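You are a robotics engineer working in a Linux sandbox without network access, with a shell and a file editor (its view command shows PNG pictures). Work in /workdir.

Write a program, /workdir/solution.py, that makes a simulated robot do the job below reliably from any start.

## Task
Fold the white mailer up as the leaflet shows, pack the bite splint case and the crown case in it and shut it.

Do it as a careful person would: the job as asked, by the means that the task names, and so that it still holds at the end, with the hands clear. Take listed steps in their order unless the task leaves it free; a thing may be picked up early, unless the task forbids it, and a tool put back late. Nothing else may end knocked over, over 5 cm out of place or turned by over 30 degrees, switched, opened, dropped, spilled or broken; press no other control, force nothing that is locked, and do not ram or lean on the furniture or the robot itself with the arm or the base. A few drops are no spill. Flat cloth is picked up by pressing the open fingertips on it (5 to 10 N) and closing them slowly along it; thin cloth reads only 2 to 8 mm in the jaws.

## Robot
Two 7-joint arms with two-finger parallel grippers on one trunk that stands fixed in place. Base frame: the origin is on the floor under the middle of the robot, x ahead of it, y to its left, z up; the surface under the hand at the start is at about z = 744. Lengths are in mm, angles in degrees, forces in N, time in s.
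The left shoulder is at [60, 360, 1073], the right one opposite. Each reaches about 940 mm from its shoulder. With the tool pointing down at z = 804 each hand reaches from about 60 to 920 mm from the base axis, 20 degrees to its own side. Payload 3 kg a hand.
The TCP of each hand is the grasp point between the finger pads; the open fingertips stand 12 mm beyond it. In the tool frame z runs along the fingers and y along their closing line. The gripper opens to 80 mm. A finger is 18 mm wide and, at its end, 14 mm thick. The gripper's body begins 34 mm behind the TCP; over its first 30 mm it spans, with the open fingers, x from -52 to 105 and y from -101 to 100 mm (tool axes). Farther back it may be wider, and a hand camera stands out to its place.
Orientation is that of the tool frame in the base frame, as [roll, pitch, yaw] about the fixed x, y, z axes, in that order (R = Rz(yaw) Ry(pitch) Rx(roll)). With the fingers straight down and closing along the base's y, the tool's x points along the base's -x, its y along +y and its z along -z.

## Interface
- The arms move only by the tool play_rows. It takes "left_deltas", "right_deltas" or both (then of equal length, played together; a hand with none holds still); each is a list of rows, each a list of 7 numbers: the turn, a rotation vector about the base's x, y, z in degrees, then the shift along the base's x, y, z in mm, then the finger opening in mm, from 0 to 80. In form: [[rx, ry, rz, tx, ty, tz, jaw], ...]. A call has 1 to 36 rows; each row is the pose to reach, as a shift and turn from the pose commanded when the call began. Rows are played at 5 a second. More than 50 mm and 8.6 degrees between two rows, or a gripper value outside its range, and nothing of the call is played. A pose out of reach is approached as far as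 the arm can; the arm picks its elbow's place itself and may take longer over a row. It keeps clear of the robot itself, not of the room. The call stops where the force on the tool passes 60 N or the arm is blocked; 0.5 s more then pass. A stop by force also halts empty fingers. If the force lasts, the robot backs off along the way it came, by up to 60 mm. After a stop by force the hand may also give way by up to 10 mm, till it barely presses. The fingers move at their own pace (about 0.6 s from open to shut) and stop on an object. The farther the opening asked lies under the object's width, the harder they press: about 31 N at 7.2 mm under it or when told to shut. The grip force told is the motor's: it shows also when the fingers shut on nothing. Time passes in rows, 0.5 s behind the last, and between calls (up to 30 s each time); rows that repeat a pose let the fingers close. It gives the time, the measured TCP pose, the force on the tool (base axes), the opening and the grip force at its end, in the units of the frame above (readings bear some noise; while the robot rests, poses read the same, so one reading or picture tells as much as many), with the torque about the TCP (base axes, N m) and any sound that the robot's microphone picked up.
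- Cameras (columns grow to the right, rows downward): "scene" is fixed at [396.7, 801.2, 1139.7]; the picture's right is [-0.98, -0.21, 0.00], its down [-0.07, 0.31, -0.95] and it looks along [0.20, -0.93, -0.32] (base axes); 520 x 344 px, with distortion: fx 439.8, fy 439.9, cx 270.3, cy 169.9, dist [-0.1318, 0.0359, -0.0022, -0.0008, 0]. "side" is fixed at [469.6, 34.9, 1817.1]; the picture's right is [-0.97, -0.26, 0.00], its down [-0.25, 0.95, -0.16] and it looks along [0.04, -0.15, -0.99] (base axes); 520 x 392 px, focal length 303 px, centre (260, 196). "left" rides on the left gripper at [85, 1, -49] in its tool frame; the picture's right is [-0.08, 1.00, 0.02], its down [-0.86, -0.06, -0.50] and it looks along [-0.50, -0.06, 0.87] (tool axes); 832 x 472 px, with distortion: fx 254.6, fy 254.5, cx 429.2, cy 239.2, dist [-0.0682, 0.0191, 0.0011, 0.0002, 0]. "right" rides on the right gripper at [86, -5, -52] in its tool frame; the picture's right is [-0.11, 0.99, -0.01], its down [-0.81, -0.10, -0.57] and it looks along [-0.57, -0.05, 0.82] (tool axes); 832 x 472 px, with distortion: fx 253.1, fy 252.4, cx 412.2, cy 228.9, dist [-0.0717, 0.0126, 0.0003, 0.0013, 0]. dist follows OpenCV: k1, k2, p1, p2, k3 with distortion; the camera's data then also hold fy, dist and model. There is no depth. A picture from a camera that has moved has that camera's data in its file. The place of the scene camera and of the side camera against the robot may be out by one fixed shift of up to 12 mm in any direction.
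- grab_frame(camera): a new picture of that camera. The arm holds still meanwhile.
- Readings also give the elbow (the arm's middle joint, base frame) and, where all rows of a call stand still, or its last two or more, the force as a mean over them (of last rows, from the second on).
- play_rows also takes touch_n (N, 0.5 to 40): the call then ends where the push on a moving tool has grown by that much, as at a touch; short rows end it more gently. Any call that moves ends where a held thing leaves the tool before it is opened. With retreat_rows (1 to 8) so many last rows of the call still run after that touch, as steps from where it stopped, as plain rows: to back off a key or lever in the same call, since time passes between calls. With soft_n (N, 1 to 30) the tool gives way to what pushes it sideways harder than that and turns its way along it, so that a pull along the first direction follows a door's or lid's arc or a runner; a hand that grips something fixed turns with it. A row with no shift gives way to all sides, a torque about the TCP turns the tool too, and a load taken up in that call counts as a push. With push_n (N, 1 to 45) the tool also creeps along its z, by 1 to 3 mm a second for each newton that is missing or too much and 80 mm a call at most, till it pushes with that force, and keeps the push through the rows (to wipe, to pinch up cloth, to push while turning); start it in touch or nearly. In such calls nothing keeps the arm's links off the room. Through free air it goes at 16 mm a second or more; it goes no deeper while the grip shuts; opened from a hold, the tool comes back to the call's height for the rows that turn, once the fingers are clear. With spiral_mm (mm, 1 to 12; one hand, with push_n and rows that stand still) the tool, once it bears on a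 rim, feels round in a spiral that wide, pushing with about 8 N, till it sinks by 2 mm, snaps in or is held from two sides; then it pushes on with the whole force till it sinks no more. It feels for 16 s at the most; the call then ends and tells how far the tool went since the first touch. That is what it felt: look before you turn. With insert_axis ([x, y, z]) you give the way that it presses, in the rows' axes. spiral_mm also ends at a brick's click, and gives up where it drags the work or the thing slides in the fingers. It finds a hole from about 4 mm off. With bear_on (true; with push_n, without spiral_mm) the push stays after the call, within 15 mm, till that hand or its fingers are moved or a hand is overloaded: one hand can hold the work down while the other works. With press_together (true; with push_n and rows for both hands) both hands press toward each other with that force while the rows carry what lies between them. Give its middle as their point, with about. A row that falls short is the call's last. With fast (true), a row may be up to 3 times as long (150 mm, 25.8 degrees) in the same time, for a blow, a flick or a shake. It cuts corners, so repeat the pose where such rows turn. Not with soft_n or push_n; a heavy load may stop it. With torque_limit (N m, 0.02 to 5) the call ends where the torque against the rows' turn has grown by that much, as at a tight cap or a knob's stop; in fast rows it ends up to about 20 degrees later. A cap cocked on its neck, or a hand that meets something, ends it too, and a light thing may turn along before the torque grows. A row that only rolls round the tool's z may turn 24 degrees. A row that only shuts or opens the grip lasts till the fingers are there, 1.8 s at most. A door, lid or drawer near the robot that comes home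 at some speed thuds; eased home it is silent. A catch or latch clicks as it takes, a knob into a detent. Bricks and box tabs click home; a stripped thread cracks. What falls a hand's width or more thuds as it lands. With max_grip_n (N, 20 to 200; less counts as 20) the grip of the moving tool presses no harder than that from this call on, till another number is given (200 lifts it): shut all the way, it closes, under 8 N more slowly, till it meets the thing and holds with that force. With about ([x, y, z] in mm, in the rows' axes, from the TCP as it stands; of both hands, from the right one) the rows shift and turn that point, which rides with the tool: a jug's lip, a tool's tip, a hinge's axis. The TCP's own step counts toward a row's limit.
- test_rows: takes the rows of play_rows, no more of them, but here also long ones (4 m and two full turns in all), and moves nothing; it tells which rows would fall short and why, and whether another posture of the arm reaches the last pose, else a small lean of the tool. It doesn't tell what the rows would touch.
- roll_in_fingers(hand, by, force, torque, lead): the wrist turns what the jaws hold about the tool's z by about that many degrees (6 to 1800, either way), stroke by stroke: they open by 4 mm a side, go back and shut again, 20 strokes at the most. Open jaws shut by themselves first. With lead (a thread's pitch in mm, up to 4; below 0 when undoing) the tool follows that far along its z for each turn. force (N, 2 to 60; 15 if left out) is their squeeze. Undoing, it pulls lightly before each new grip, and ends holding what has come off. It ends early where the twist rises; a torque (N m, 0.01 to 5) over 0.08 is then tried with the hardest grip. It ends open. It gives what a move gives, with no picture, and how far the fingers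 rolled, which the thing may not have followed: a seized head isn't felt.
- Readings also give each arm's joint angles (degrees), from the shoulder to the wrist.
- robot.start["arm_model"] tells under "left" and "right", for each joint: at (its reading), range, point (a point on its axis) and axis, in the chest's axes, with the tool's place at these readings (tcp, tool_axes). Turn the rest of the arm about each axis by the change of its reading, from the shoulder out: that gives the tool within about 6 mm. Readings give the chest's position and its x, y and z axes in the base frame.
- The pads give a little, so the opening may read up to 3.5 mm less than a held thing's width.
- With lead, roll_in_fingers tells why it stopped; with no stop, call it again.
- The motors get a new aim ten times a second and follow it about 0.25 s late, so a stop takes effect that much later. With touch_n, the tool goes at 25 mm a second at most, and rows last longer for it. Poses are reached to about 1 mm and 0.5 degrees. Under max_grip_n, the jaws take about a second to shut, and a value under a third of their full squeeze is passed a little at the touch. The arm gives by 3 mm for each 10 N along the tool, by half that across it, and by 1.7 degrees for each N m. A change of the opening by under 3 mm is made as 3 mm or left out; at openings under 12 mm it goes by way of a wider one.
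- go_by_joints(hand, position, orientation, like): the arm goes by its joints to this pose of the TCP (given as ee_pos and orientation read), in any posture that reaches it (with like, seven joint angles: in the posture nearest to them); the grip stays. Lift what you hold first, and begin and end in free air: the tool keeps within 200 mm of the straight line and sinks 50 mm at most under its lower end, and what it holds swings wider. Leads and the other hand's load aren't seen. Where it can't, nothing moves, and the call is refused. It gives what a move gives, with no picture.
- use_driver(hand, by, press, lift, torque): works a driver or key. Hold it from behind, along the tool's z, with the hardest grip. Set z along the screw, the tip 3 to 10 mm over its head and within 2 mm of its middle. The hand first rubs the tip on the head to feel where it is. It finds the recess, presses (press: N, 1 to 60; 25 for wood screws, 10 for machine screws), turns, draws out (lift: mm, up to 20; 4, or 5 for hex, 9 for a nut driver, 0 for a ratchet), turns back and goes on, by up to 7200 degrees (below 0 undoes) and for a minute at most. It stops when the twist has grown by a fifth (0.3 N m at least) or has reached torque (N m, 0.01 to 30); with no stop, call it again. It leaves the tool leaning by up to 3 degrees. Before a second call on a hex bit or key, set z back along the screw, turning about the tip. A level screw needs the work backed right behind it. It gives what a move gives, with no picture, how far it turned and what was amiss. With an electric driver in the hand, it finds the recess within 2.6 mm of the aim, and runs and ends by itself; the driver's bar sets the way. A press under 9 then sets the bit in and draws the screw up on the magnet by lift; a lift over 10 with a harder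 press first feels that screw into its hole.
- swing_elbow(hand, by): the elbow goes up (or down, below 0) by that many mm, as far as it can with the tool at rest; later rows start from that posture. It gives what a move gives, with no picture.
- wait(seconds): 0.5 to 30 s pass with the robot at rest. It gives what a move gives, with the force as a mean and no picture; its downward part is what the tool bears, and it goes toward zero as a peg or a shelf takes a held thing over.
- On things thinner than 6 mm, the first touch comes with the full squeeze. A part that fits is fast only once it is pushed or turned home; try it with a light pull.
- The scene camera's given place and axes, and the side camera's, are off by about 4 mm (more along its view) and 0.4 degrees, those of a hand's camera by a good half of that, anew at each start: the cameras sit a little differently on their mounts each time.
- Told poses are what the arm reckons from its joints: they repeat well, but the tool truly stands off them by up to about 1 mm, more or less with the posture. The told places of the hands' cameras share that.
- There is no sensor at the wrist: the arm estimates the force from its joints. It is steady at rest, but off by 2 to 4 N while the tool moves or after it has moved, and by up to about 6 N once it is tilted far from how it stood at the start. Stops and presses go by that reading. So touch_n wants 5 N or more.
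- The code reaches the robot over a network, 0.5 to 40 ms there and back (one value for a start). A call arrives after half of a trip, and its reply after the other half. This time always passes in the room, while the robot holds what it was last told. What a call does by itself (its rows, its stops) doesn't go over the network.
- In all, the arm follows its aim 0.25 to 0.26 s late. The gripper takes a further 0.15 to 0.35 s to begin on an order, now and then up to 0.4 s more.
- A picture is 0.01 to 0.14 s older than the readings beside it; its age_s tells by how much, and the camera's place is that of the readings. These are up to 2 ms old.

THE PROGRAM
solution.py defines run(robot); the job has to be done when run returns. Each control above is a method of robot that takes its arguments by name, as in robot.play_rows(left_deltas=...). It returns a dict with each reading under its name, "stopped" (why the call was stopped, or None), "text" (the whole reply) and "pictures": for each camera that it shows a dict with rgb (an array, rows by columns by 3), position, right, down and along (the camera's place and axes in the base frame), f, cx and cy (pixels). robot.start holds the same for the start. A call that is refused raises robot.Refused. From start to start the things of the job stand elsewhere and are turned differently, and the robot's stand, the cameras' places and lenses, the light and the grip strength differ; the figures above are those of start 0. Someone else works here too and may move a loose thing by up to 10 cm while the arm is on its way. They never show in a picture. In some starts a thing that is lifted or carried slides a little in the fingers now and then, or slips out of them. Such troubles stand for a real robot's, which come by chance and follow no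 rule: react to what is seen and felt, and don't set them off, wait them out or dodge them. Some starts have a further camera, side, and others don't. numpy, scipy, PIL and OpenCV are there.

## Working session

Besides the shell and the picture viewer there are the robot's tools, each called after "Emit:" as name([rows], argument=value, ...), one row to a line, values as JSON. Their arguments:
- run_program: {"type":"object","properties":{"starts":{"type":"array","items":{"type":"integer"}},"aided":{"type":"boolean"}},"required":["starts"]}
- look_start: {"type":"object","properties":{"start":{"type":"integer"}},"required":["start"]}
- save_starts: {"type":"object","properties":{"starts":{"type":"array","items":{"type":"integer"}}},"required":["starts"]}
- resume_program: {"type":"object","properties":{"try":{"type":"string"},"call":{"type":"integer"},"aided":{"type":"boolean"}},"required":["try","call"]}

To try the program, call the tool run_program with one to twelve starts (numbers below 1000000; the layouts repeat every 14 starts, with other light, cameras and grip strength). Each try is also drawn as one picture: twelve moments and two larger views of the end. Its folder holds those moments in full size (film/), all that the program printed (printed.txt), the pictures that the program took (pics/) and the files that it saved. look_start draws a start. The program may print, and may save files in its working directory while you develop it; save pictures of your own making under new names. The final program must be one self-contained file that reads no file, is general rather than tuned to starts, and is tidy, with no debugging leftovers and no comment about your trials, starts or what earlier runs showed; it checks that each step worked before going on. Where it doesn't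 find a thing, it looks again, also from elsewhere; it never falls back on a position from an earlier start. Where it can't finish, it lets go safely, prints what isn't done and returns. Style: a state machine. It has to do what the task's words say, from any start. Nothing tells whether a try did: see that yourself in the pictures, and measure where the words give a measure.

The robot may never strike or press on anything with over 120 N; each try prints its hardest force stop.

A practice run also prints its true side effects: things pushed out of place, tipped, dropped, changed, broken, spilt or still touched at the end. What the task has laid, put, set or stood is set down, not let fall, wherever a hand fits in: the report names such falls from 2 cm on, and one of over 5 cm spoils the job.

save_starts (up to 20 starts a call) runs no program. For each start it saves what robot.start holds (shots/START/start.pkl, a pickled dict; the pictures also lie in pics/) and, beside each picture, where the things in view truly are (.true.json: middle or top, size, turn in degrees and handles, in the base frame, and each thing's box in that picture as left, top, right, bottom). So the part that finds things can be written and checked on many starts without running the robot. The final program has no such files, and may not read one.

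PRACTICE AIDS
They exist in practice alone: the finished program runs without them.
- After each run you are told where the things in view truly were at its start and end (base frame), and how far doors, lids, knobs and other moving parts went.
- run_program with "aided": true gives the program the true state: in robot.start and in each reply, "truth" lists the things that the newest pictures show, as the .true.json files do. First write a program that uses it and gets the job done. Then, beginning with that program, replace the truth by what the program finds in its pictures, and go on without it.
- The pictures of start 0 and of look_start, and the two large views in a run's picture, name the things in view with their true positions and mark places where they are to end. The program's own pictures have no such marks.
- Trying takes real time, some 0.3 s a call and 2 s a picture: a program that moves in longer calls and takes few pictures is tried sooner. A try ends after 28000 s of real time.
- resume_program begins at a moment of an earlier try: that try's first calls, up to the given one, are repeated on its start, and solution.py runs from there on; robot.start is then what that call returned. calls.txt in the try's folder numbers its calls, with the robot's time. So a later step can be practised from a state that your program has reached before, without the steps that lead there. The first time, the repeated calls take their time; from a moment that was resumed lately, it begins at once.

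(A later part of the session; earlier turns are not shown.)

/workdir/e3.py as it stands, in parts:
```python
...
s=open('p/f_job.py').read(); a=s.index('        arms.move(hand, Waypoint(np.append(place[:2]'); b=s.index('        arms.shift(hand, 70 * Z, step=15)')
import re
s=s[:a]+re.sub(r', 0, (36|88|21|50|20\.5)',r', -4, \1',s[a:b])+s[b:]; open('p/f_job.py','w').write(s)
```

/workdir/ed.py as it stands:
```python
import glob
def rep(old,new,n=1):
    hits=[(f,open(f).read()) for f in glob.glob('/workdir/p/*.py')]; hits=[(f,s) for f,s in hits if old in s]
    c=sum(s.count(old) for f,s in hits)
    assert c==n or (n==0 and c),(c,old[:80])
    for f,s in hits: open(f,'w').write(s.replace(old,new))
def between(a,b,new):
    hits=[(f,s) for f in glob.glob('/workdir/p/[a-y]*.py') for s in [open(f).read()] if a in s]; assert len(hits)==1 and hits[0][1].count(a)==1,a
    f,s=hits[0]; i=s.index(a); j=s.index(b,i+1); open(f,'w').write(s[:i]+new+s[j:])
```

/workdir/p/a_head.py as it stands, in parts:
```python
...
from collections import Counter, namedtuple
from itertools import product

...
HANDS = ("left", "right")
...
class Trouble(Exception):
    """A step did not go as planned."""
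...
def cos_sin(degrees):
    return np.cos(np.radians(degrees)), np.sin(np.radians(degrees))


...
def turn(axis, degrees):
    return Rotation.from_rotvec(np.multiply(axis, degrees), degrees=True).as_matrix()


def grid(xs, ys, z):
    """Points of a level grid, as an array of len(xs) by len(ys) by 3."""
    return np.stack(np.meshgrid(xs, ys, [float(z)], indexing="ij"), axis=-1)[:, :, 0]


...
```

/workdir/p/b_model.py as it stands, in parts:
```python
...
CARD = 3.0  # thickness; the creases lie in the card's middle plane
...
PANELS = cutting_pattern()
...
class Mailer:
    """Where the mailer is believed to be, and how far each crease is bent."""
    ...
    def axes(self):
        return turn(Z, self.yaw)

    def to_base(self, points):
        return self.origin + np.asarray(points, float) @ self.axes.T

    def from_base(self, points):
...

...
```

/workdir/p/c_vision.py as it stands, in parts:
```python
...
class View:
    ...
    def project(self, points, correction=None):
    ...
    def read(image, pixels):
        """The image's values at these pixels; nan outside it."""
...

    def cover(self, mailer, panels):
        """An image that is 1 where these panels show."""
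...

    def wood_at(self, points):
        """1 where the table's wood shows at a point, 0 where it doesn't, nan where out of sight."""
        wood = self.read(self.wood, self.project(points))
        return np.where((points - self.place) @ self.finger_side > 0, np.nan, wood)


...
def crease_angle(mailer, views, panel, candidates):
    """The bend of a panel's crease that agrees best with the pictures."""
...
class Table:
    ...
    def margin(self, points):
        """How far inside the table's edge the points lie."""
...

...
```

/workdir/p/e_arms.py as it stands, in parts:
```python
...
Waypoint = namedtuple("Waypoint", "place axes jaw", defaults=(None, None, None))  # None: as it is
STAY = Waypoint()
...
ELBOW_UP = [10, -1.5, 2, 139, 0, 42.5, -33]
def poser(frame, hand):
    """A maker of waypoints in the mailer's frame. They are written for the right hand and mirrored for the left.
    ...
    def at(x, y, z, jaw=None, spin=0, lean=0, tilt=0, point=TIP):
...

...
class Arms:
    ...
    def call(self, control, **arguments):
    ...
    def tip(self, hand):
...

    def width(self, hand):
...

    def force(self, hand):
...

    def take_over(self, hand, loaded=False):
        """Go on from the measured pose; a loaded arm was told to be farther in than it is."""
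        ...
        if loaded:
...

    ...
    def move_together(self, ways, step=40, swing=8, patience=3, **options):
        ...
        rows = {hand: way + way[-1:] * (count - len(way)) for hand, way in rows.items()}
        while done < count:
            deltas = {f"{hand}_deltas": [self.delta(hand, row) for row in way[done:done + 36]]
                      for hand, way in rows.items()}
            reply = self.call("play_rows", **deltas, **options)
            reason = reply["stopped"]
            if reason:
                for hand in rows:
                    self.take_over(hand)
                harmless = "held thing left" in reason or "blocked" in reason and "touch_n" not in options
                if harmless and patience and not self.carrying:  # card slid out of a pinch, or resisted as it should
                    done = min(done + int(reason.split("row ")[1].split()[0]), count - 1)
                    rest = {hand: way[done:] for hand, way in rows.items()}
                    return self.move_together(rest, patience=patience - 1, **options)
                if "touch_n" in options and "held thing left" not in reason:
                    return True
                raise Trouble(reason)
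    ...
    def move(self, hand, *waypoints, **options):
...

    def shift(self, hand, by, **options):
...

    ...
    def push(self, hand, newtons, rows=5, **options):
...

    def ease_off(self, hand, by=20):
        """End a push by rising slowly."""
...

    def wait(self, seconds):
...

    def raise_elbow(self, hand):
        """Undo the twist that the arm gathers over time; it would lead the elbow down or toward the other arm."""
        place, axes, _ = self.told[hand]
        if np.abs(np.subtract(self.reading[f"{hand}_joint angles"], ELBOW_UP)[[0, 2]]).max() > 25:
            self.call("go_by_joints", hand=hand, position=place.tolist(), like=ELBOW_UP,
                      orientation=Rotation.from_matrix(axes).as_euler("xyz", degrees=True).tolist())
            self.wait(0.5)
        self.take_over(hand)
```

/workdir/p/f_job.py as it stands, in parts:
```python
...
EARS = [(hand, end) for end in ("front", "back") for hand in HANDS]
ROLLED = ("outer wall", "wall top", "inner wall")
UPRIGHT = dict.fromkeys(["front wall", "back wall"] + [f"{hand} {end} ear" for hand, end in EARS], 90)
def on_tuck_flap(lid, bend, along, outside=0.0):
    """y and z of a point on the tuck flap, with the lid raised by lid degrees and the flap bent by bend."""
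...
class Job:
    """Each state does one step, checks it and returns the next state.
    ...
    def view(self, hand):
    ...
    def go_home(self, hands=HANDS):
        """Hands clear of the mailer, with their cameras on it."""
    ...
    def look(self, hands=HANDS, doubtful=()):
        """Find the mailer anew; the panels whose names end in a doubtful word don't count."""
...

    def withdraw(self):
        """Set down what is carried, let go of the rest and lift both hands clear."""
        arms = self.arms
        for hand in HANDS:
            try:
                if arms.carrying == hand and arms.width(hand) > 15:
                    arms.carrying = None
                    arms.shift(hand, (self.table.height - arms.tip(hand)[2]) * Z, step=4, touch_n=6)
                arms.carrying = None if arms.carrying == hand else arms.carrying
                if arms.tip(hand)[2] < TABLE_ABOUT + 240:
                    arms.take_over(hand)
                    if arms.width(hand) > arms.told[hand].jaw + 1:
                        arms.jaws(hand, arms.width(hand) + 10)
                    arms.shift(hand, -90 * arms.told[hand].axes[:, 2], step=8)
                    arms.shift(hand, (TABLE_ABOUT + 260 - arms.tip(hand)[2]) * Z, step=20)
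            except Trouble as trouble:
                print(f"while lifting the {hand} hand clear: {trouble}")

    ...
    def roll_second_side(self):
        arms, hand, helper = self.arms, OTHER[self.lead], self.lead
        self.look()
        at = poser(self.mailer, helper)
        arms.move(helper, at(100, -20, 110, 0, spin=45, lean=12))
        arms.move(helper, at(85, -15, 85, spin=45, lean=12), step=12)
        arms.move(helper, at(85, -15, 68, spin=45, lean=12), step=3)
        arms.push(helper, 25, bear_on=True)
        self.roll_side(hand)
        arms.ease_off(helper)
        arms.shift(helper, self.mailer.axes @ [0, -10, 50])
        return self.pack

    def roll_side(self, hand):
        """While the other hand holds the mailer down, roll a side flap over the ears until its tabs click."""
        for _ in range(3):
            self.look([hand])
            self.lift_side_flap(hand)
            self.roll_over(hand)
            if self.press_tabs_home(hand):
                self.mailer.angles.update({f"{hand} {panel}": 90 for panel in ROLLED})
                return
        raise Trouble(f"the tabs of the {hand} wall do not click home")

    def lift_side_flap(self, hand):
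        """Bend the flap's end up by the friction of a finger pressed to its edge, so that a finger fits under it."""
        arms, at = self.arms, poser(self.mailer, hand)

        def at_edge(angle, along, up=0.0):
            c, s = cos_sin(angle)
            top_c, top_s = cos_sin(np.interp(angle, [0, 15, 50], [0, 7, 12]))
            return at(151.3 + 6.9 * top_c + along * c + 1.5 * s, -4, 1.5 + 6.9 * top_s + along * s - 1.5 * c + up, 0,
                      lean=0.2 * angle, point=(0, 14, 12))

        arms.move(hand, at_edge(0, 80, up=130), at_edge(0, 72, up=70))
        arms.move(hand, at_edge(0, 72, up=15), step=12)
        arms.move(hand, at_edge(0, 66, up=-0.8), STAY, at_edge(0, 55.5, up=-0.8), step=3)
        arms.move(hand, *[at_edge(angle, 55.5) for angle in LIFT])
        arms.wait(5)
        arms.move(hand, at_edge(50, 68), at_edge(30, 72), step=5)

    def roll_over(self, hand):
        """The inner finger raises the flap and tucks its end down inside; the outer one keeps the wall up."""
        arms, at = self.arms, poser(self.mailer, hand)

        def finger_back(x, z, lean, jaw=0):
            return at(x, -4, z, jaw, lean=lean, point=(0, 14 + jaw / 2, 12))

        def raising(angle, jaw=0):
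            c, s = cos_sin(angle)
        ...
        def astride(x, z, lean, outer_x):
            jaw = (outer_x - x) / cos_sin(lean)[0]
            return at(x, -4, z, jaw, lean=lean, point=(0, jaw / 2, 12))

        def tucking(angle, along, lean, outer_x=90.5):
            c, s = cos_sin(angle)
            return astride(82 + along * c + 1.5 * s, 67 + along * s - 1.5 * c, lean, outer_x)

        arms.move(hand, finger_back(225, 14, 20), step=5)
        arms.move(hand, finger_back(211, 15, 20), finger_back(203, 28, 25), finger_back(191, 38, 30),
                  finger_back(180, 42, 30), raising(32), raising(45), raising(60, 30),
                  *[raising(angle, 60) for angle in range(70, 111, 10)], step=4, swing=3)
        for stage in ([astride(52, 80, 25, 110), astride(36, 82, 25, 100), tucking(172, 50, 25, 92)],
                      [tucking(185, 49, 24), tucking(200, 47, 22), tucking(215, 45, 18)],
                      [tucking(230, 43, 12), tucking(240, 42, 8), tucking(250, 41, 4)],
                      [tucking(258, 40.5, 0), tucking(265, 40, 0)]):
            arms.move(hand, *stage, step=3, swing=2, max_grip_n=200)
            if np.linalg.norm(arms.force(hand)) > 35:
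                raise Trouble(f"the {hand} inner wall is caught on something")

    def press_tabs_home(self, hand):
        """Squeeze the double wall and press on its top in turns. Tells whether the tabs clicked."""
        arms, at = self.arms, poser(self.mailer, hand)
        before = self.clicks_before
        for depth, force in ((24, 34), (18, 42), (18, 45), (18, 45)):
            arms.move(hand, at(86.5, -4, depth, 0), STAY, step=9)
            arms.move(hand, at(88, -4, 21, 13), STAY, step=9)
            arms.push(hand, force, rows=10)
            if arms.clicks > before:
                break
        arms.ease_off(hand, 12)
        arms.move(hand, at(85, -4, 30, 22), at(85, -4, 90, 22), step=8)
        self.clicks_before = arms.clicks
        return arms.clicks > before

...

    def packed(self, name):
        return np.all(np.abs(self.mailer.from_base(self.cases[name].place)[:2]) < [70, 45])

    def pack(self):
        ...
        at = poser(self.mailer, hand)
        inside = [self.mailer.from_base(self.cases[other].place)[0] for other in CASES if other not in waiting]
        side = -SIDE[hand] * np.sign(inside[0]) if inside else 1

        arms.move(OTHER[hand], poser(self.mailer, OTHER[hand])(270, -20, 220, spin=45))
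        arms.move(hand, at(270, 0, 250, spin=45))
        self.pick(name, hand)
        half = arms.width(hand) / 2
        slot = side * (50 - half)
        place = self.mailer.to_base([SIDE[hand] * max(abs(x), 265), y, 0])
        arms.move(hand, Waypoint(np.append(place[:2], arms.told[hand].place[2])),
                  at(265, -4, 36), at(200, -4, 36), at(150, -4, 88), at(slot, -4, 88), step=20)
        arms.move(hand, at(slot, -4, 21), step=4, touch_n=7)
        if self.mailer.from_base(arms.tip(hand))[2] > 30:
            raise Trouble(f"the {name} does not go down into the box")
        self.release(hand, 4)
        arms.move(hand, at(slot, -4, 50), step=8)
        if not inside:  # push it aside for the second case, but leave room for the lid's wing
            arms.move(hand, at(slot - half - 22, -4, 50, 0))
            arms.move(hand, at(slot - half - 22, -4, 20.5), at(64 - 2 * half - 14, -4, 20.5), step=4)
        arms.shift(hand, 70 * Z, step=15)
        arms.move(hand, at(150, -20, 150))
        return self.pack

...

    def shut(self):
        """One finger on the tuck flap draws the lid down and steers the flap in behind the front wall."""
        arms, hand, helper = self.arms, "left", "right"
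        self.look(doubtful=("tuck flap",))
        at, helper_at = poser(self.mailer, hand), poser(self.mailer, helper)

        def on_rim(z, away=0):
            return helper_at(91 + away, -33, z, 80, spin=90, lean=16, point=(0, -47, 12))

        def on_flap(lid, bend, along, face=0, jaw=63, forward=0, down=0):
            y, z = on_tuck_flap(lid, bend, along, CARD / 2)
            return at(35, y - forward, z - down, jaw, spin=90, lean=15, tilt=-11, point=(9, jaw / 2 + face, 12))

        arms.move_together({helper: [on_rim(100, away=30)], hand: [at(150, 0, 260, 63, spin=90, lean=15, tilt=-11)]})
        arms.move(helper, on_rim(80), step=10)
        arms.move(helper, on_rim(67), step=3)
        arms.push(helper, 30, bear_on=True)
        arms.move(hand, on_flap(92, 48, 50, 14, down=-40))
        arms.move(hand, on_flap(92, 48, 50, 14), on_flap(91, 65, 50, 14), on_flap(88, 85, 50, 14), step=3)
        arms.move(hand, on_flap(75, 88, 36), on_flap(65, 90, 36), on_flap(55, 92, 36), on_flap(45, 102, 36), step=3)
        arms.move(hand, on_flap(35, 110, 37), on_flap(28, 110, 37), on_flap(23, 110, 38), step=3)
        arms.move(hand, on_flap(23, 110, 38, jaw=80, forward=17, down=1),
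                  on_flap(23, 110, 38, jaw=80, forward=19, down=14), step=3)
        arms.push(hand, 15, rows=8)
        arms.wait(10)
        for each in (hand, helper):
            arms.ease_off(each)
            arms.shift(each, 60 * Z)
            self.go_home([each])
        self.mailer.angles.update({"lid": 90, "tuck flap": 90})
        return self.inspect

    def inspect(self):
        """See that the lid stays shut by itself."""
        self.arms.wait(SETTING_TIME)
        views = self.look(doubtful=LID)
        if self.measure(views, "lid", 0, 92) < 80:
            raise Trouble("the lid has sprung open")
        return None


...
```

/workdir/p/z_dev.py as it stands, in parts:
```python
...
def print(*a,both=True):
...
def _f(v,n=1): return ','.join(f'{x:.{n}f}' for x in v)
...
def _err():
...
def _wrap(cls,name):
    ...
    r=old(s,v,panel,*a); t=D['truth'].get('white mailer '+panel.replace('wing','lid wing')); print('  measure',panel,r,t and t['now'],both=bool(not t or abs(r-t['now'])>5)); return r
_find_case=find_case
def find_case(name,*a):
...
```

```bash
cd /workdir && f() { sed -E 's/ e[0-9]+,[0-9]+ j[-0-9]+,[-0-9]+//g; s/ Li=88//; s/ Lw=95 Rw=95//'; }; ./tr 403 419 045 | f | cut -c1-170; echo; ./tr 421 436 043 | sed -E 's/ e[0-9]+,[0-9]+//g; s/\|r [^|]*//' | cut -c1-150; echo;  ./tr 284 300 045 | f | cut -c1-110; ./tr 266 277 045 | f | sed -E 's/\|l [^|]*//' | cut -c1-110
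```

```text
  403 shut:1246 |l -150.9,0.8,260.7 F 1,-1,2 w62.6 |r 120.3,-80.2,99.9 F 1,2,0 w80.0 | tuck=47 @-0.5,0.6,0.4 y0.1
  404 shut:1247 |r 90.8,-79.3,79.6 F 1,1,0 w80.0 | tuck=47 @-0.5,0.6,0.4 y0.1
  405 shut:1248 |r 91.3,-79.2,67.1 F -0,1,1 w80.0 | tuck=47 @-0.5,0.6,0.4 y0.1
  406 shut:1249 |r 85.3,-75.9,62.8 F 3,-0,26 w80.0 | tuck=47 @-3.6,3.5,0.4 y0.1
  407 shut:1250 |l -26.9,70.2,261.0 F 2,-0,2 w62.6 |r 85.0,-75.7,62.6 F 3,-1,28 w79.8 | tuck=47 @-3.6,3.5,0.4 y0.1
  408 shut:1251 |l -26.5,47.8,190.1 F 3,2,4 w62.6 |r 84.7,-75.2,62.5 F 3,-2,30 w79.8 | lid=5 tuck=80 @-3.6,3.5,0.4 y0.1
  409 shut:1252 |l -26.5,-11.8,122.3 F 1,-1,5 w62.6 |r 84.4,-75.0,62.5 F 3,-1,30 w79.8 | lid=45 tuck=96 @-4.6,4.5,0.4 y0.1
  410 shut:1253 |l -26.8,-16.0,88.4 F -1,-5,25 w63.0 |r 83.8,-74.6,62.5 F -0,2,29 w80.0 | lid=61 tuck=101 @-4.7,6.5,0.4 y-0.9
  411 shut:1254 |l -26.8,-27.8,66.8 F -0,-2,7 w80.0 |r 83.8,-74.5,62.4 F 0,-0,32 w80.0 | lid=81 tuck=59 @-4.7,6.5,0.4 y-0.9
  412 shut:1256 |l -25.3,-25.4,61.8 F 0,-4,13 w79.8 |r 83.9,-74.3,62.4 F 1,1,31 w80.0 | lid=86 tuck=51 @-3.7,7.5,0.4 y-0.9
  413 shut:1257 |l -25.2,-25.3,61.6 F 0,-3,13 w80.0 |r 84.0,-74.2,62.3 F 1,1,31 w80.0 | lid=86 tuck=51 @-3.7,7.5,0.4 y-0.9
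  414 shut:1259 |l -24.2,-25.5,76.8 F 3,-3,-0 w80.0 |r 84.0,-74.2,62.3 F 1,1,31 w80.0 | lid=77 tuck=58 @-3.7,8.5,0.4 y-0.9
  415 shut:1260 |l -24.6,-24.8,136.2 F 2,1,-1 w80.0 |r 84.0,-74.2,62.3 F 1,1,32 w80.0 | lid=54 tuck=58 @-3.7,8.5,0.4 y-0.9
  416 go_home:717 |l -140.7,-89.8,259.7 F 2,0,2 w80.0 |r 84.0,-74.2,62.3 F 1,1,31 w80.0 | lid=54 tuck=58 @-3.7,8.5,0.4 y-1.9
  417 shut:1259 |r 85.2,-78.8,67.6 F -0,2,1 w80.0 | lid=54 tuck=58 @-3.6,4.5,0.4 y-1.9
  418 shut:1260 |r 85.4,-79.4,128.1 F 1,1,1 w80.0 | lid=54 tuck=58 @-3.6,4.5,0.4 y-1.9
  419 go_home:717 |r 140.3,-90.1,260.1 F -0,1,1 w80.0 | lid=54 tuck=58 @-3.6,4.5,0.4 y-1.9
== inspect call 419 t930

  421 shut:1245 |l -150.3,0.0,260.4 F 1,1,3 w63.4 | tuck=49 Lw=96 Rw=92 @1.0,-7.7,0.4 y-1.0
  422 shut:1246 | tuck=49 Lw=96 Rw=92 @1.0,-7.7,0.4 y-1.0
  423 shut:1247 | tuck=49 Lw=96 Rw=92 @1.0,-7.7,0.4 y-1.0
  424 shut:1248 | tuck=49 Lw=96 Rw=92 @-2.2,-4.8,0.4 y0.0
  425 shut:1249 |l -26.5,70.3,260.9 F 2,-1,3 w63.4 | tuck=49 Lw=96 Rw=92 @-3.2,-4.9,0.4 y0.0
  426 shut:1250 |l -26.3,47.5,190.5 F 3,1,8 w63.4 | lid=4 tuck=80 Lw=96 Rw=92 @-3.2,-4.9,0.4 y0.0
  427 shut:1251 |l -27.0,-11.8,122.3 F 4,-3,7 w63.4 | lid=45 tuck=107 Lw=96 Rw=92 Li=88 @-3.2,-3.9,0.4 y0.0
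  428 shut:1252 |l -26.9,-18.2,78.0 F 1,-3,5 w63.4 | lid=69 tuck=109 Lw=96 Rw=92 Li=88 @-2.4,-0.8,0.4 y-2.0
  429 shut:1253 |l -26.1,-27.0,68.9 F 1,-0,9 w80.0 | lid=78 tuck=99 Lw=96 Rw=92 Li=88 @-2.4,-0.8,0.4 y-2.0
  430 shut:1255 |l -26.2,-26.1,68.2 F -1,-3,15 w80.0 | lid=79 tuck=98 Lw=96 Rw=92 Li=88 @-2.4,-0.8,0.4 y-2.0
  431 shut:1256 |l -26.2,-25.8,68.1 F -1,-2,14 w80.0 | lid=79 tuck=98 Lw=97 Rw=92 Li=88 @-2.4,-0.8,0.4 y-2.0
  432 shut:1258 |l -25.2,-27.0,82.1 F 2,-0,2 w80.0 | lid=78 tuck=98 Lw=96 Rw=92 Li=88 @-2.4,-0.8,0.4 y-2.0
  433 shut:1259 |l -25.6,-27.2,141.8 F 2,0,1 w80.0 | lid=78 tuck=98 Lw=96 Rw=92 @-2.4,-0.8,0.4 y-2.0
  434 go_home:710 |l -140.9,-30.2,269.9 F 0,-1,0 w80.0 | lid=78 tuck=98 Lw=96 Rw=92 @-2.4,-0.8,0.4 y-2.0
  435 shut:1258 | lid=78 tuck=98 Lw=96 Rw=92 @-3.2,-3.9,0.4 y-3.0
  436 shut:1259 | lid=78 tuck=98 Lw=96 Rw=92 @-3.2,-3.9,0.4 y-3.0

  284 overviews:711 |l -195.9,21.0,368.4 F 1,-1,3 w0.0 |r 263.8,24.2,369.5 F -1,1,-0 w22.1 |  @0.6,0.9,0.4 y0.
  287 overviews:711 |l -195.0,-158.5,368.9 F 0,1,2 w0.0 |r 265.2,-155.3,369.3 F 1,-0,1 w22.1 |  @0.6,0.9,0.4 y
  case bite  err -0.8,-1.0 y1 -2.0,1.6
  290 pack:1138 |r 269.2,-20.1,220.2 F 0,-0,0 w22.1 |  @0.6,0.9,0.4 y0.3
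  291 pack:1139 |l -270.3,-0.2,249.9 F 2,1,1 w0.0 |  @0.6,0.9,0.4 y0.3
  292 pick:788 |l -502.0,58.1,178.1 F 3,-0,2 w80.0 |  @0.6,0.9,0.4 y0.3
  case bite  err -1.7,-0.4 y-0 -1.6,0.9
  294 pick:788 |l -502.6,57.2,103.2 F -0,0,0 w80.0 |  @0.6,0.9,0.4 y0.3
  case bite  err -2.1,-0.7 y-1 -2.7,-0.3
  296 pick:788 |l -502.1,56.8,42.7 F 2,-0,2 w80.0 |  @0.6,0.9,0.4 y0.3
  case bite  err -2.9,-1.4 y0 -3.9,-1.4
  298 pick:797 |l -500.8,56.1,30.6 F 2,1,2 w80.0 |  @0.6,0.9,0.4 y0.3
  299 pick:798 |l -501.4,56.0,7.8 F 1,1,3 w80.0 |  @0.6,0.9,0.4 y0.3
  300 pick:800 |l -501.4,56.0,7.9 F 0,1,1 w52.5 |  @0.6,0.9,0.4 y0.3
  266 press_tabs_home:1111 |r 86.5,-3.9,22.8 F -2,1,6 w12.8 | Rt=59 Ri=118 @1.6,1.9,0.4 y-0.3
  267 press_tabs_home:1112 |r 85.4,-2.8,21.9 F 2,-7,34 w12.8 | Rt=70 Ri=108 @1.6,2.9,0.4 y-0.3
  268 press_tabs_home:1110 |r 86.7,-3.8,21.9 F -4,3,15 w9.0 | Rt=70 Ri=110 @1.6,1.9,0.4 y-0.3
  269 press_tabs_home:1111 |r 88.4,-5.5,21.9 F -6,3,9 w13.2 | Rt=69 Ri=109 @2.6,1.9,0.4 y-0.3
  270 press_tabs_home:1112 |r 87.8,-4.7,21.7 F 2,-9,42 w13.0 | Rt=70 Ri=109 @2.6,1.9,0.4 y-0.3
  271 press_tabs_home:1110 |r 87.4,-4.7,21.8 F -2,3,17 w9.0 | Rt=70 Ri=110 @2.6,1.9,0.4 y-0.3
  272 press_tabs_home:1111 |r 88.5,-6.1,22.2 F -5,2,12 w13.0 | Rt=69 Ri=109 @2.6,1.9,0.4 y-0.3
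  273 press_tabs_home:1112 |r 87.9,-5.0,21.7 F 2,-10,44 w13.0 | Rt=70 Ri=109 @2.6,1.9,0.4 y-0.3
  274 press_tabs_home:1110 |r 87.6,-4.8,21.8 F -2,0,20 w9.0 | Rt=70 Ri=110 @2.6,1.9,0.4 y-0.3
  NOTE 275 press_tabs_home:1111 heard: click, click
  275 press_tabs_home:1111 |r 89.0,-6.7,21.2 F -5,2,13 w13.0 | Rt=81 Ri=98 @2.6,0.9,0.4 y-0.3
  276 press_tabs_home:1112 |r 87.7,-5.6,19.4 F 1,-8,46 w13.0 |  @2.6,0.9,0.4 y-0.3
  277 press_tabs_home:1115 |r 88.9,-6.3,19.8 F -5,1,20 w13.0 |  @2.6,0.9,0.4 y-0.3
```

```bash
cd /workdir && sed -n '165,169p;262,268p' runs/045_start3/calls.txt | tr '\n' ';'; tail -1 runs/045_start3/calls.txt; ./tr 262 265 045 | cut -c1-60
cat > add2.py <<'EOF'
def exp(s):
    a=s.arms; a.take_over('right'); a.told['right']=a.told['right']._replace(jaw=13); at=poser(s.mailer,'right')
    def tab(t):
        T=D['truth']; o,w,i=[T['white mailer right '+k]['now'] for k in ROLLED]; p=np.array([88.3,1.5])+63*np.array(cos_sin(o))+6.9*np.array(cos_sin(o+w))+63*np.array(cos_sin(o+w+i))
        print('  ',t,o,w,i,'tab',_f(p,2),'tip',_f(s.mailer.from_base(a.tip('right'))),'F',_f(a.force('right')@s.mailer.axes,0),a.width('right'),_err())
    a.move('right',at(86,-4,27,18),STAY); tab('open')
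    a.move('right',at(86,-4,22,18),STAY); tab('down')
    a.push('right',20); tab('push')
    for k in range(12):
        p,ax,_=a.told['right']; R=turn(s.mailer.axes[:,1],-1); piv=p-34*ax[:,2]
        a.move('right',Waypoint(piv+R@(p-piv),R@ax),STAY,push_n=20); tab(f'lean{k}')
        if a.clicks: break
    a.push('right',20); tab('push')
Job.exp=exp
EOF
./mk resume=045:241 state=exp add=add2.py
```

```text
165 385.1 s grab_frame;166 386.2 s play_rows;167 387.4 s play_rows;168 391.5 s go_by_joints;169 392.5 s wait;262 614.6 s play_rows;263 616.1 s play_rows;264 616.8 s play_rows;265 618.2 s play_rows;266 619.7 s play_rows;267 622.2 s play_rows;268 623.7 s play_rows;431 961.0 s grab_frame
  262 roll_over:1101 |l -83.4,-13.0,66.1 F -2,-1,26 w0.0 e26
  NOTE 263 roll_over:1101 stopped in row 4 (right hand): the
  263 roll_over:1101 |l -82.6,-13.3,66.0 F 1,0,26 w0.0 e263,
  264 roll_over:1101 |l -82.5,-13.3,66.0 F 1,0,26 w0.0 e263,
  265 press_tabs_home:1110 |l -82.1,-13.1,65.9 F 2,0,26 w0.0
```

Emit:
resume_program(try="045_start3", call=265, aided=true)

```text
start 3: the program ran to its end; ended at 621 s after 1 calls; force stops 1, the hardest at 69 N; side effects: mailer left roll is still touched; picture: runs/046_start3/film.png
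truly, at the start (base frame, mm): white mailer middle [579.0, 277.0, 737.0], turned -147.0 degrees; bite splint case middle [619.0, 537.0, 745.0], turned -104.0 degrees; white mailer inside top [581.0, 274.0, 738.0], turned -147.0 degrees; crown case middle [827.0, -56.0, 744.0], turned -171.0 degrees; steriliser box middle [518.0, 888.0, 768.0], turned 1.0 degrees
truly, at the end (base frame, mm): white mailer middle [567.0, 35.0, 737.0], turned -89.0 degrees; bite splint case middle [619.0, 537.0, 745.0], turned -104.0 degrees; white mailer inside top [571.0, 35.0, 738.0], turned -89.0 degrees; crown case middle [782.0, -176.0, 744.0], turned -171.0 degrees; white mailer right front ear middle [536.0, -48.0, 767.0], turned to 94.2 degrees (shut 90.0, open 0.0); white mailer left wall top middle [565.0, 119.0, 800.0], turned to 90.0 degrees (shut 90.0, open 0.0); white mailer right back ear middle [600.0, -49.0, 767.0], turned to 90.3 degrees (shut 90.0, open 0.0); white mailer left front ear middle [533.0, 120.0, 767.0], turned to 90.1 degrees (shut 90.0, open 0.0); white mailer left inner wall middle [565.0, 116.0, 769.0], turned to 89.3 degrees (shut 90.0, open 0.0); white mailer left outer wall middle [565.0, 123.0, 768.0], turned to 90.4 degrees (shut 90.0, open 0.0); white mailer right outer wall middle [569.0, -85.0, 737.0], turned to 0.0 degrees (shut 90.0, open 0.0); white mailer left back ear middle [597.0, 121.0, 767.0], turned to 90.1 degrees (shut 90.0, open 0.0); white mailer right wall top middle [569.0, -120.0, 737.0], turned to -0.0 degrees (shut 90.0, open 0.0); white mailer left lid wing middle [624.0, 136.0, 855.0], turned to 0.2 degrees (shut 90.0, open 0.0); white mailer front wall middle [509.0, 34.0, 768.0], turned to 88.6 degrees (shut 90.0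, open 0.0); white mailer back wall middle [624.0, 36.0, 768.0], turned to 88.7 degrees (shut 90.0, open 0.0)
truly, parts that move: white mailer left front ear turns from 90 (shut) to 0 (open) degrees: 90 at the start, 89.5 to 90.1 on the way, 90.1 at the end; white mailer right front ear turns from 90 (shut) to 0 (open) degrees: 94.8 at the start, 93.8 to 100.3 on the way, 94.2 at the end; white mailer front wall turns from 90 (shut) to 0 (open) degrees: 53.4 at the start, 53.2 to 92.4 on the way, 88.6 at the end; white mailer left wall top turns from 90 (shut) to 0 (open) degrees: 0 at the start, 0 to 90 on the way, 90 at the end; white mailer left outer wall turns from 90 (shut) to 0 (open) degrees: 0.2 at the start, -0 to 90.4 on the way, 90.4 at the end; white mailer right wall top turns from 90 (shut) to 0 (open) degrees: 0 at the start, -0.4 to 0 on the way, -0 at the end; white mailer right outer wall turns from 90 (shut) to 0 (open) degrees: -0.1 at the start, -0.4 to 0.6 on the way, 0 at the end; white mailer left inner wall turns from 90 (shut) to 0 (open) degrees: -0 at the start, -0 to 109.4 on the way, 89.3 at the end
```

```bash
cd /workdir && ./lg 1
```

```text
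#### 046_start3

Traceback (most recent call last):
  File "solution.py", line 1356, in run
    try: j.run()
         ~~~~~^^
  File "solution.py", line 689, in run
    state = state()
  File "solution.py", line 1369, in exp
    a.move('right',at(86,-4,27,18),STAY); tab('open')
                                          ~~~^^^^^^^^
  File "solution.py", line 1367, in tab
    T=D['truth']; o,w,i=[T['white mailer right '+k]['now'] for k in ROLLED]; p=np.array([88.3,1.5])+63*np.array(cos_sin(o))+6.9*np.array(cos_sin(o+w))+63*np.array(cos_sin(o+w+i))
                         ~^^^^^^^^^^^^^^^^^^^^^^^^^
KeyError: 'white mailer right inner wall'

END t620 bite  -500,55,10 y-14 crown 212,223,9 y9
```

```bash
cd /workdir && sed -i "s/def exp(s):/def exp(s,hand):/; s/a.take_over('right'); a.told\['right'\]=a.told\['right'\]._replace(jaw=13); //; s/Job.exp=exp/    raise _Stop\nJob.press_tabs_home=exp/" add2.py && ./mk resume=045:241 add=add2.py
```

```text
(no output)
```

Emit:
resume_program(try="045_start3", call=241, aided=true)

```text
start 3: the program ran to its end; ended at 635 s after 39 calls; force stops 1, the hardest at 69 N; side effects: mailer right inner is still touched; mailer left roll is still touched; mailer right roll is still touched; picture: runs/047_start3/film.png
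truly, at the start (base frame, mm): white mailer middle [579.0, 277.0, 737.0], turned -147.0 degrees; bite splint case middle [619.0, 537.0, 745.0], turned -104.0 degrees; white mailer inside top [581.0, 274.0, 738.0], turned -147.0 degrees; crown case middle [827.0, -56.0, 744.0], turned -171.0 degrees; steriliser box middle [518.0, 888.0, 768.0], turned 1.0 degrees
truly, at the end (base frame, mm): white mailer middle [566.0, 34.0, 737.0], turned -89.0 degrees; bite splint case middle [619.0, 537.0, 745.0], turned -104.0 degrees; white mailer inside top [570.0, 34.0, 738.0], turned -89.0 degrees; crown case middle [782.0, -176.0, 744.0], turned -171.0 degrees; white mailer right outer wall middle [567.0, -54.0, 768.0], turned to 89.7 degrees (shut 90.0, open 0.0); white mailer right inner wall middle [567.0, -46.0, 771.0], turned to 106.6 degrees (shut 90.0, open 0.0); white mailer left wall top middle [565.0, 119.0, 800.0], turned to 90.8 degrees (shut 90.0, open 0.0); white mailer right front ear middle [534.0, -52.0, 768.0], turned to 89.5 degrees (shut 90.0, open 0.0); white mailer right wall top middle [567.0, -51.0, 801.0], turned to 69.7 degrees (shut 90.0, open 0.0); white mailer right back ear middle [601.0, -51.0, 768.0], turned to 89.5 degrees (shut 90.0, open 0.0); white mailer left inner wall middle [565.0, 115.0, 769.0], turned to 88.6 degrees (shut 90.0, open 0.0); white mailer left outer wall middle [565.0, 123.0, 768.0], turned to 89.5 degrees (shut 90.0, open 0.0); white mailer left front ear middle [532.0, 119.0, 768.0], turned to 89.5 degrees (shut 90.0, open 0.0); white mailer left back ear middle [598.0, 120.0, 768.0], turned to 89.5 degrees (shut 90.0, open 0.0); white mailer left lid wing middle [629.0, 135.0, 855.0], turned to 0.2 degrees (shut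 90.0, open 0.0); white mailer front wall middle [508.0, 33.0, 768.0], turned to 86.8 degrees (shut 90.0, open 0.0)
truly, parts that move: white mailer left front ear turns from 90 (shut) to 0 (open) degrees: 90 at the start, 89.5 to 91 on the way, 89.5 at the end; white mailer right front ear turns from 90 (shut) to 0 (open) degrees: 94.8 at the start, 89.4 to 100.3 on the way, 89.5 at the end; white mailer front wall turns from 90 (shut) to 0 (open) degrees: 53.4 at the start, 53.2 to 92.4 on the way, 86.8 at the end; white mailer left wall top turns from 90 (shut) to 0 (open) degrees: 0 at the start, 0 to 90.8 on the way, 90.8 at the end; white mailer left outer wall turns from 90 (shut) to 0 (open) degrees: 0.2 at the start, -0 to 90.5 on the way, 89.5 at the end; white mailer right wall top turns from 90 (shut) to 0 (open) degrees: 0 at the start, -0.4 to 74.5 on the way, 69.7 at the end; white mailer right outer wall turns from 90 (shut) to 0 (open) degrees: -0.1 at the start, -0.4 to 90.4 on the way, 89.7 at the end; white mailer left inner wall turns from 90 (shut) to 0 (open) degrees: -0 at the start, -0 to 109.4 on the way, 88.6 at the end
```

```bash
cd /workdir && ./lg 1
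```

```text
#### 047_start3
 [roll_second_side 241 t564]
  look 244 moved 0.1,0.7 0.8 L 1715 @0.3,0.9,0.4 y-0.4 F=86
  look 250 moved 1.7,1.9 0.0 L 980 @-0.4,1.0,0.4 y-0.4 F=87 B=87
  NOTE 263 roll_over:1101 stopped in row 4 (right hand): the held thing left the tool
   open 90.4 43.7 126.2 tab 72.44,7.35 tip 84.6,-4.2,27.0 F -3,1,2 18.7 @0.6,3.0,0.4 y-0.4
   down 90.4 46.0 125.3 tab 73.77,6.92 tip 85.2,-3.9,23.9 F -3,1,4 18.7 @0.6,3.0,0.4 y-0.4
   push 89.2 74.5 97.3 tab 72.70,4.21 tip 83.9,-2.7,21.3 F 0,-3,19 18.5 @0.6,3.0,0.4 y0.6
   lean0 89.2 74.5 97.2 tab 72.59,4.22 tip 84.2,-2.6,21.3 F -1,-4,20 18.7 @0.6,3.0,0.4 y0.6
   lean1 90.0 73.0 98.7 tab 72.61,4.18 tip 84.2,-2.6,21.4 F -2,-4,20 18.9 @0.6,3.0,0.4 y0.6
   lean2 90.4 72.1 99.7 tab 72.73,4.16 tip 84.3,-2.5,21.5 F -3,-3,22 18.9 @0.6,3.0,0.4 y0.6
   lean3 90.4 71.6 100.6 tab 73.18,4.16 tip 84.7,-2.3,21.5 F -3,-4,20 18.9 @0.6,3.0,0.4 y0.6
   lean4 89.5 71.3 103.0 tab 75.53,4.14 tip 86.5,-2.2,21.9 F -4,-2,19 18.9 @0.6,3.0,0.4 y0.6
   lean5 90.1 70.1 104.4 tab 75.77,4.12 tip 86.5,-2.2,21.9 F -4,-1,19 18.9 @0.6,3.0,0.4 y0.6
   lean6 90.3 69.6 105.0 tab 75.89,4.12 tip 86.6,-2.1,22.0 F -5,-3,20 19.1 @0.6,3.0,0.4 y0.6
   lean7 90.0 69.8 105.3 tab 76.44,4.11 tip 87.1,-2.1,22.0 F -5,-3,17 18.9 @0.6,3.0,0.4 y0.6
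   lean8 89.8 69.8 105.7 tab 76.89,4.12 tip 87.5,-2.1,22.0 F -6,-1,18 19.1 @0.6,3.0,0.4 y0.6
   lean9 89.6 69.9 106.0 tab 77.33,4.11 tip 87.9,-2.1,22.0 F -7,-2,19 19.1 @0.6,3.0,0.4 y0.6
   lean10 89.7 69.9 106.2 tab 77.55,4.07 tip 88.2,-1.9,21.9 F -8,-2,19 19.1 @1.6,3.0,0.4 y0.6
   lean11 89.7 69.8 106.4 tab 77.66,4.08 tip 89.0,-1.9,22.0 F -9,-1,17 19.1 @1.6,3.0,0.4 y0.6
   push 89.7 69.7 106.6 tab 77.78,4.08 tip 89.1,-1.9,22.0 F -9,-2,19 19.1 @1.6,3.0,0.4 y0.6
END t635 F=87 Rt=70 Ri=107 bite  -501,59,10 y-14 crown 213,217,9 y9
```

```bash
cd /workdir && python3 - <<'EOF'
s=open('add2.py').read(); a=s.index("    a.move('right',at(86,-4,27,18)"); b=s.index("    for k in range(12)")
s=s[:a]+'''    tab('start')
    a.move('right',at(86.5,-4,24,0),STAY); tab('squeeze')
    a.move('right',at(86.5,-4,21,12.5),STAY); tab('ajar')
    a.push('right',25); tab('push')
    a.move('right',Waypoint(jaw=0),STAY,STAY,STAY,push_n=25,max_grip_n=20); tab('push+squeeze20')
    a.push('right',40,rows=10); tab('push40')
    a.move('right',Waypoint(jaw=12.5),STAY,STAY,STAY,push_n=40); tab('push40 ajar')
    a.push('right',20,rows=10); tab('push')
'''+s[b:]; open('add2.py','w').write(s.replace("a.width('right'),_err()","a.width('right'),_err(),a.clicks"))
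EOF
./mk resume=045:241 add=add2.py
```

```text
(no output)
```

Emit:
resume_program(try="045_start3", call=241, aided=true)

```text
start 3: the program ran to its end; ended at 705 s after 64 calls; force stops 1, the hardest at 60 N; side effects: mailer left roll is still touched; mailer right roll is still touched; picture: runs/048_start3/film.png
truly, at the start (base frame, mm): white mailer middle [579.0, 277.0, 737.0], turned -147.0 degrees; bite splint case middle [619.0, 537.0, 745.0], turned -104.0 degrees; white mailer inside top [581.0, 274.0, 738.0], turned -147.0 degrees; crown case middle [827.0, -56.0, 744.0], turned -171.0 degrees; steriliser box middle [518.0, 888.0, 768.0], turned 1.0 degrees
truly, at the end (base frame, mm): white mailer middle [571.0, 32.0, 737.0], turned -89.0 degrees; bite splint case middle [619.0, 537.0, 745.0], turned -104.0 degrees; white mailer inside top [575.0, 33.0, 738.0], turned -89.0 degrees; crown case middle [782.0, -176.0, 744.0], turned -171.0 degrees; white mailer right outer wall middle [574.0, -56.0, 768.0], turned to 89.6 degrees (shut 90.0, open 0.0); white mailer right inner wall middle [573.0, -49.0, 769.0], turned to 90.3 degrees (shut 90.0, open 0.0); white mailer left wall top middle [569.0, 118.0, 800.0], turned to 90.5 degrees (shut 90.0, open 0.0); white mailer right front ear middle [542.0, -53.0, 767.0], turned to 89.5 degrees (shut 90.0, open 0.0); white mailer right wall top middle [573.0, -53.0, 800.0], turned to 90.1 degrees (shut 90.0, open 0.0); white mailer left outer wall middle [569.0, 121.0, 768.0], turned to 89.6 degrees (shut 90.0, open 0.0); white mailer left inner wall middle [569.0, 114.0, 769.0], turned to 88.8 degrees (shut 90.0, open 0.0); white mailer left lid wing middle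 [627.0, 134.0, 855.0], turned to 0.2 degrees (shut 90.0, open 0.0); white mailer front wall middle [515.0, 31.0, 768.0], turned to 89.5 degrees (shut 90.0, open 0.0); white mailer back wall middle [628.0, 34.0, 768.0], turned to 89.5 degrees (shut 90.0, open 0.0); white mailer right lid wing middle [632.0, -66.0, 855.0], turned to 0.1 degrees (shut 90.0, open 0.0); white mailer lid middle [630.0, 34.0, 855.0], turned to -0.7 degrees (shut 90.0, open 0.0)
truly, parts that move: white mailer left wall top turns from 90 (shut) to 0 (open) degrees: 90 at the start, 90 to 90.5 on the way, 90.5 at the end; white mailer left inner wall turns from 90 (shut) to 0 (open) degrees: 89.3 at the start, 88.8 to 89.3 on the way, 88.8 at the end; white mailer left outer wall turns from 90 (shut) to 0 (open) degrees: 89.5 at the start, 89.5 to 90.5 on the way, 89.6 at the end; white mailer left front ear turns from 90 (shut) to 0 (open) degrees: 89.5 at the start, 89.5 to 91 on the way, 89.5 at the end; white mailer left back ear turns from 90 (shut) to 0 (open) degrees: 89.5 at the start, 89.5 to 90.1 on the way, 90.1 at the end; white mailer left lid wing turns from 90 (shut) to 0 (open) degrees: 0.2 at the start, 0.2 to 0.2 on the way, 0.2 at the end; white mailer right front ear turns from 90 (shut) to 0 (open) degrees: 94.5 at the start, 89.5 to 94.5 on the way, 89.5 at the end; white mailer right back ear turns from 90 (shut) to 0 (open) degrees: 91.6 at the start, 89.5 to 93.6 on the way, 89.5 at the end
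```

```bash
cd /workdir && ./lg 1
```

```text
#### 048_start3
 [roll_second_side 241 t564]
  look 244 moved 0.3,0.8 0.8 L 1725 @0.1,0.9,0.4 y-0.4 F=86
  look 250 moved 1.3,2.5 0.0 L 975 @-0.2,1.3,0.4 y-0.4 F=87 B=87
   start 90.4 46.7 125.0 tab 74.15,6.79 tip 83.4,-3.5,27.8 F -3,2,0 14.1 @0.8,1.3,0.4 y-0.4 0
   squeeze 90.4 57.9 121.6 tab 81.88,5.12 tip 85.5,-2.7,27.4 F -3,-1,8 8.6 @0.9,2.3,0.4 y-0.4 0
   ajar 90.4 56.0 121.2 tab 79.47,5.37 tip 86.1,-2.8,23.4 F -3,0,5 12.8 @0.9,2.3,0.4 y-0.4 0
   push 90.4 69.4 107.9 tab 78.86,3.93 tip 84.7,-2.0,21.7 F 1,-7,26 12.6 @0.9,2.3,0.4 y-0.4 0
   push+squeeze20 90.0 71.3 108.8 tab 81.87,3.71 tip 85.6,-2.0,22.0 F 2,-5,26 9.2 @0.9,2.3,0.4 y-0.4 0
  NOTE 268 roll_side:1052 heard: click, click
   push40 89.7 81.0 99.3 tab 81.82,2.61 tip 85.4,-0.9,20.7 F 5,-9,39 9.4 @-0.1,3.3,0.4 y0.6 2
  NOTE 269 roll_side:1052 stopped in row 3 (right hand): the force on the tool passed its limit at 60 N (the readings are from after the stop)
roll second side: stopped in row 3 (right hand): the force on the tool passed its limit at 60 N (the readings are from after the stop) [roll_second_side 274 t638] .1225
  look 283 moved 4.0,1.5 0.3 L 690 @-3.6,0.8,0.4 y-0.2 
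   start 89.6 90.3 89.1 tab 80.74,1.52 tip 83.5,-3.0,27.2 F -1,-1,2 13.4 @-2.6,1.8,0.4 y-0.2 2
   squeeze 89.6 90.2 90.3 tab 81.95,1.52 tip 83.5,-2.9,26.8 F -6,-1,6 9.2 @-1.6,1.8,0.4 y-0.2 2
   ajar 89.6 88.8 91.6 tab 81.84,1.69 tip 86.0,-2.9,21.2 F -3,0,2 12.6 @-0.6,1.8,0.4 y-0.2 2
   push 90.4 89.7 90.8 tab 81.95,1.49 tip 84.7,-1.7,19.7 F 1,-7,25 12.4 @-0.6,2.8,0.4 y-0.2 2
   push+squeeze20 90.3 89.8 90.7 tab 81.95,1.49 tip 83.8,-1.8,19.5 F -1,-5,26 9.4 @-0.6,2.8,0.4 y-0.2 2
   push40 90.3 89.8 90.7 tab 81.95,1.49 tip 83.7,-1.3,19.7 F 3,-10,41 9.4 @-0.6,2.8,0.4 y-0.2 2
   push40 ajar 90.4 90.0 90.4 tab 81.84,1.46 tip 83.6,-0.4,19.8 F 3,-9,40 12.6 @-0.6,2.8,0.4 y-0.2 2
   push 89.6 90.0 90.4 tab 81.84,1.55 tip 84.6,-0.7,19.7 F -1,-2,21 12.6 @-0.6,2.8,0.4 y-0.2 2
   lean0 89.7 90.1 90.3 tab 81.84,1.52 tip 85.1,-0.6,19.7 F -0,-1,21 12.6 @-0.6,2.8,0.4 y-0.2 2
   push 89.6 90.1 90.3 tab 81.84,1.53 tip 85.1,-0.6,19.7 F -1,-1,20 12.6 @-0.6,2.8,0.4 y-0.2 2
END t705  bite  -504,61,10 y-15 crown 212,209,9 y8
```

```bash
cd /workdir && cat > e5.py <<'EOF'
from ed import *
between('    def press_tabs_home','    def packed','''    def press_tabs_home(self, hand):
        """The jaws hold the tabs over their slots while the palm presses on the wall's top."""
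        arms, at = self.arms, poser(self.mailer, hand)
        for force, jaw in ((36, 9.8), (45, 9.8), (45, 9.2)):
            clicks = arms.clicks
            arms.move(hand, at(86, -4, 26, 0), STAY, at(86, -4, 24, 14), STAY, STAY, step=9)
            arms.move(hand, at(86, -4, 23, jaw), STAY, STAY)
            arms.push(hand, force, rows=15)
            arms.ease_off(hand)
            if arms.clicks > clicks:
                break
        arms.move(hand, at(85, -4, 30, 22), at(85, -4, 90, 22), step=8)

''')
between('    def roll_side(self','    def lift_side_flap','''    def look_at_side(self, hand, hands):
        """Find the mailer, and whether this side's flap is flat, has sprung half open or is rolled up."""
        views = self.look(hands, doubtful=tuple(f"{hand} {panel}" for panel in SIDE_FLAP))
        panels = [f"{hand} {panel}" for panel in SIDE_FLAP]
        shapes = {shape: Mailer(self.mailer.origin, self.mailer.yaw, self.mailer.angles | dict(zip(panels, angles)))
                  for shape, angles in FLAP_SHAPES.items()}
        shape = min(shapes, key=lambda shape: sum(view.misfit(shapes[shape], self.table) for view in views))
        self.mailer = shapes[shape]
        return shape, views

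    def roll_side(self, hand):
        """While the other hand holds the mailer down, roll a side flap over the ears until its tabs click."""
        for attempts_left in range(4, -1, -1):
            shape, views = self.look_at_side(hand, [hand])
            if shape == "rolled":
                return
            if min(crease_angle(self.mailer, views, wall, range(30, 93, 4)) for wall in ("front wall", "back wall")) < 65:
                raise Trouble("the front and back walls are not upright")
            if not attempts_left:
                raise Trouble(f"the tabs of the {hand} wall do not stay home")
            try:
                if shape == "flat":
                    self.lift_side_flap(hand)
                self.roll_over(hand, shape)
                self.press_tabs_home(hand)
            except Trouble as trouble:
                print(f"rolling the {hand} wall: {trouble}")
                self.withdraw([hand])

''')
rep("def roll_over(self, hand):","def roll_over(self, hand, shape):")
between('        arms.move(hand, finger_back(225, 14, 20), step=5)','                      [tucking(185, 49, 24)','''        if shape == "flat":
            arms.move(hand, finger_back(225, 14, 20), step=5)
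            arms.move(hand, finger_back(211, 15, 20), finger_back(203, 28, 25), finger_back(191, 38, 30),
                      finger_back(180, 42, 30), raising(32), raising(45), raising(60, 30),
                      *[raising(angle, 60) for angle in range(70, 111, 10)], astride(52, 80, 25, 110), step=4, swing=3)
        else:
            arms.move(hand, astride(88, 140, 32, 150))
            arms.move(hand, astride(88, 80, 32, 150), astride(50, 79, 30, 112), step=4)
        for stage in ([astride(36, 82, 25, 100), tucking(172, 50, 25, 92)],
''')
rep('ROLLED = ("outer wall", "wall top", "inner wall")','SIDE_FLAP = ("outer wall", "wall top", "inner wall")\nFLAP_SHAPES = {"flat": (0, 0, 0), "sprung": (52, 40, 72), "rolled": (90, 90, 90)}')
rep('''    def wood_at(self, points):''','''    def misfit(self, mailer, table):
        """How much of the table around the mailer's side flaps shows, or is hidden, against expectation."""
        points = mailer.to_base(grid(np.arange(-240, 241, 3), np.arange(-60, 91, 3), 0))
        hidden = self.read(self.cover(mailer, PANELS), self.project(points))
        return np.nansum(np.abs(hidden - (self.read(self.warmth, self.project(points)) < 0.65)) * (table.margin(points) > 5))

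    def wood_at(self, points):''')
rep('''    def withdraw(self):
        """Set down what is carried, let go of the rest and lift both hands clear."""
        arms = self.arms
        for hand in HANDS:''','''    def withdraw(self, hands=HANDS):
        """Set down what is carried, let go of the rest and lift the hands clear."""
        arms = self.arms
        for hand in hands:''')
rep('''OTHER[self.lead], self.lead
        self.look()
''','''OTHER[self.lead], self.lead
        self.look_at_side(hand, HANDS)
''')
between('''            self.call("go_by_joints"''','''        self.take_over(hand)''','''            with suppress(Trouble):
                self.call("go_by_joints", hand=hand, position=place.tolist(), like=ELBOW_UP,
                          orientation=Rotation.from_matrix(axes).as_euler("xyz", degrees=True).tolist())
            self.wait(0.5)
''')
rep("from itertools import product","from contextlib import suppress\nfrom itertools import product")
between('    def shut(self):','    def inspect','''    def shut(self):
        """One finger on the tuck flap draws the lid down and steers the flap in behind the front wall."""
        arms, hand, helper = self.arms, "left", "right"
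        self.look(doubtful=("tuck flap",))

        def on_rim(z, away=0):
            return poser(self.mailer, helper)(91 + away, -33, z, 80, spin=90, lean=16, point=(0, -47, 12))

        def on_flap(lid, bend, along, face=0, jaw=63, forward=0, down=0):
            y, z = on_tuck_flap(lid, bend, along, CARD / 2)
            return poser(self.mailer, hand)(35, y - forward, z - down, jaw, spin=90, lean=15, tilt=-11,
                                            point=(9, jaw / 2 + face, 12))

        arms.move(helper, on_rim(110, away=30))
        arms.move(helper, on_rim(80), step=10)
        arms.move(helper, on_rim(62), step=3)
        arms.push(helper, 30, bear_on=True)
        self.look([hand], doubtful=("tuck flap",))
        arms.move(hand, poser(self.mailer, hand)(150, 0, 260, 63, spin=90, lean=15, tilt=-11), on_flap(92, 48, 50, 14, down=-40))
        arms.move(hand, on_flap(92, 48, 50, 14), on_flap(91, 65, 50, 14), on_flap(88, 85, 50, 14), step=3)
        arms.move(hand, on_flap(75, 88, 36), on_flap(65, 90, 36), on_flap(55, 94, 36), step=3)
        for bend in (116, 124, 132):
            arms.move(hand, on_flap(46, bend - 10, 36), on_flap(40, bend - 2, 37), step=3)
            if not arms.move(hand, *[on_flap(lid, bend, 37.5) for lid in (35, 28, 23)], step=3, touch_n=12):
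                break
        else:
            raise Trouble("the tuck flap does not go in")
        arms.move(hand, on_flap(23, 110, 38, jaw=80, forward=19, down=-1),
                  on_flap(23, 110, 38, jaw=80, forward=21, down=14), step=3)
        arms.push(hand, 15, rows=8)
        arms.wait(10)
        for each in (hand, helper):
            arms.ease_off(each)
            arms.shift(each, 60 * Z)
            self.go_home([each])
        self.mailer.angles.update({"lid": 90, "tuck flap": 90})
        return self.inspect

''')
rep("at(64 - 2 * half - 14,","at(62 - 2 * half - 14,")
rep("slot = side * (50 - half)","slot = side * ((56 if inside else 50) - half)")
rep("""_find_case=find_case""","""@_wrap(Job,'look_at_side')
def _(old,s,hand,hands):
    r=old(s,hand,hands); P=[f'{hand} {p}' for p in SIDE_FLAP]
    print('  side',hand,r[0],[int(sum(v.misfit(Mailer(s.mailer.origin,s.mailer.yaw,s.mailer.angles|dict(zip(P,a))),s.table) for v in r[1])) for a in FLAP_SHAPES.values()],[crease_angle(s.mailer,r[1],w,range(30,93,4)) for w in ('front wall','back wall')]); return r
_find_case=find_case""")
EOF
python3 e5.py && ./mk && echo ok
```

```text
ok
```

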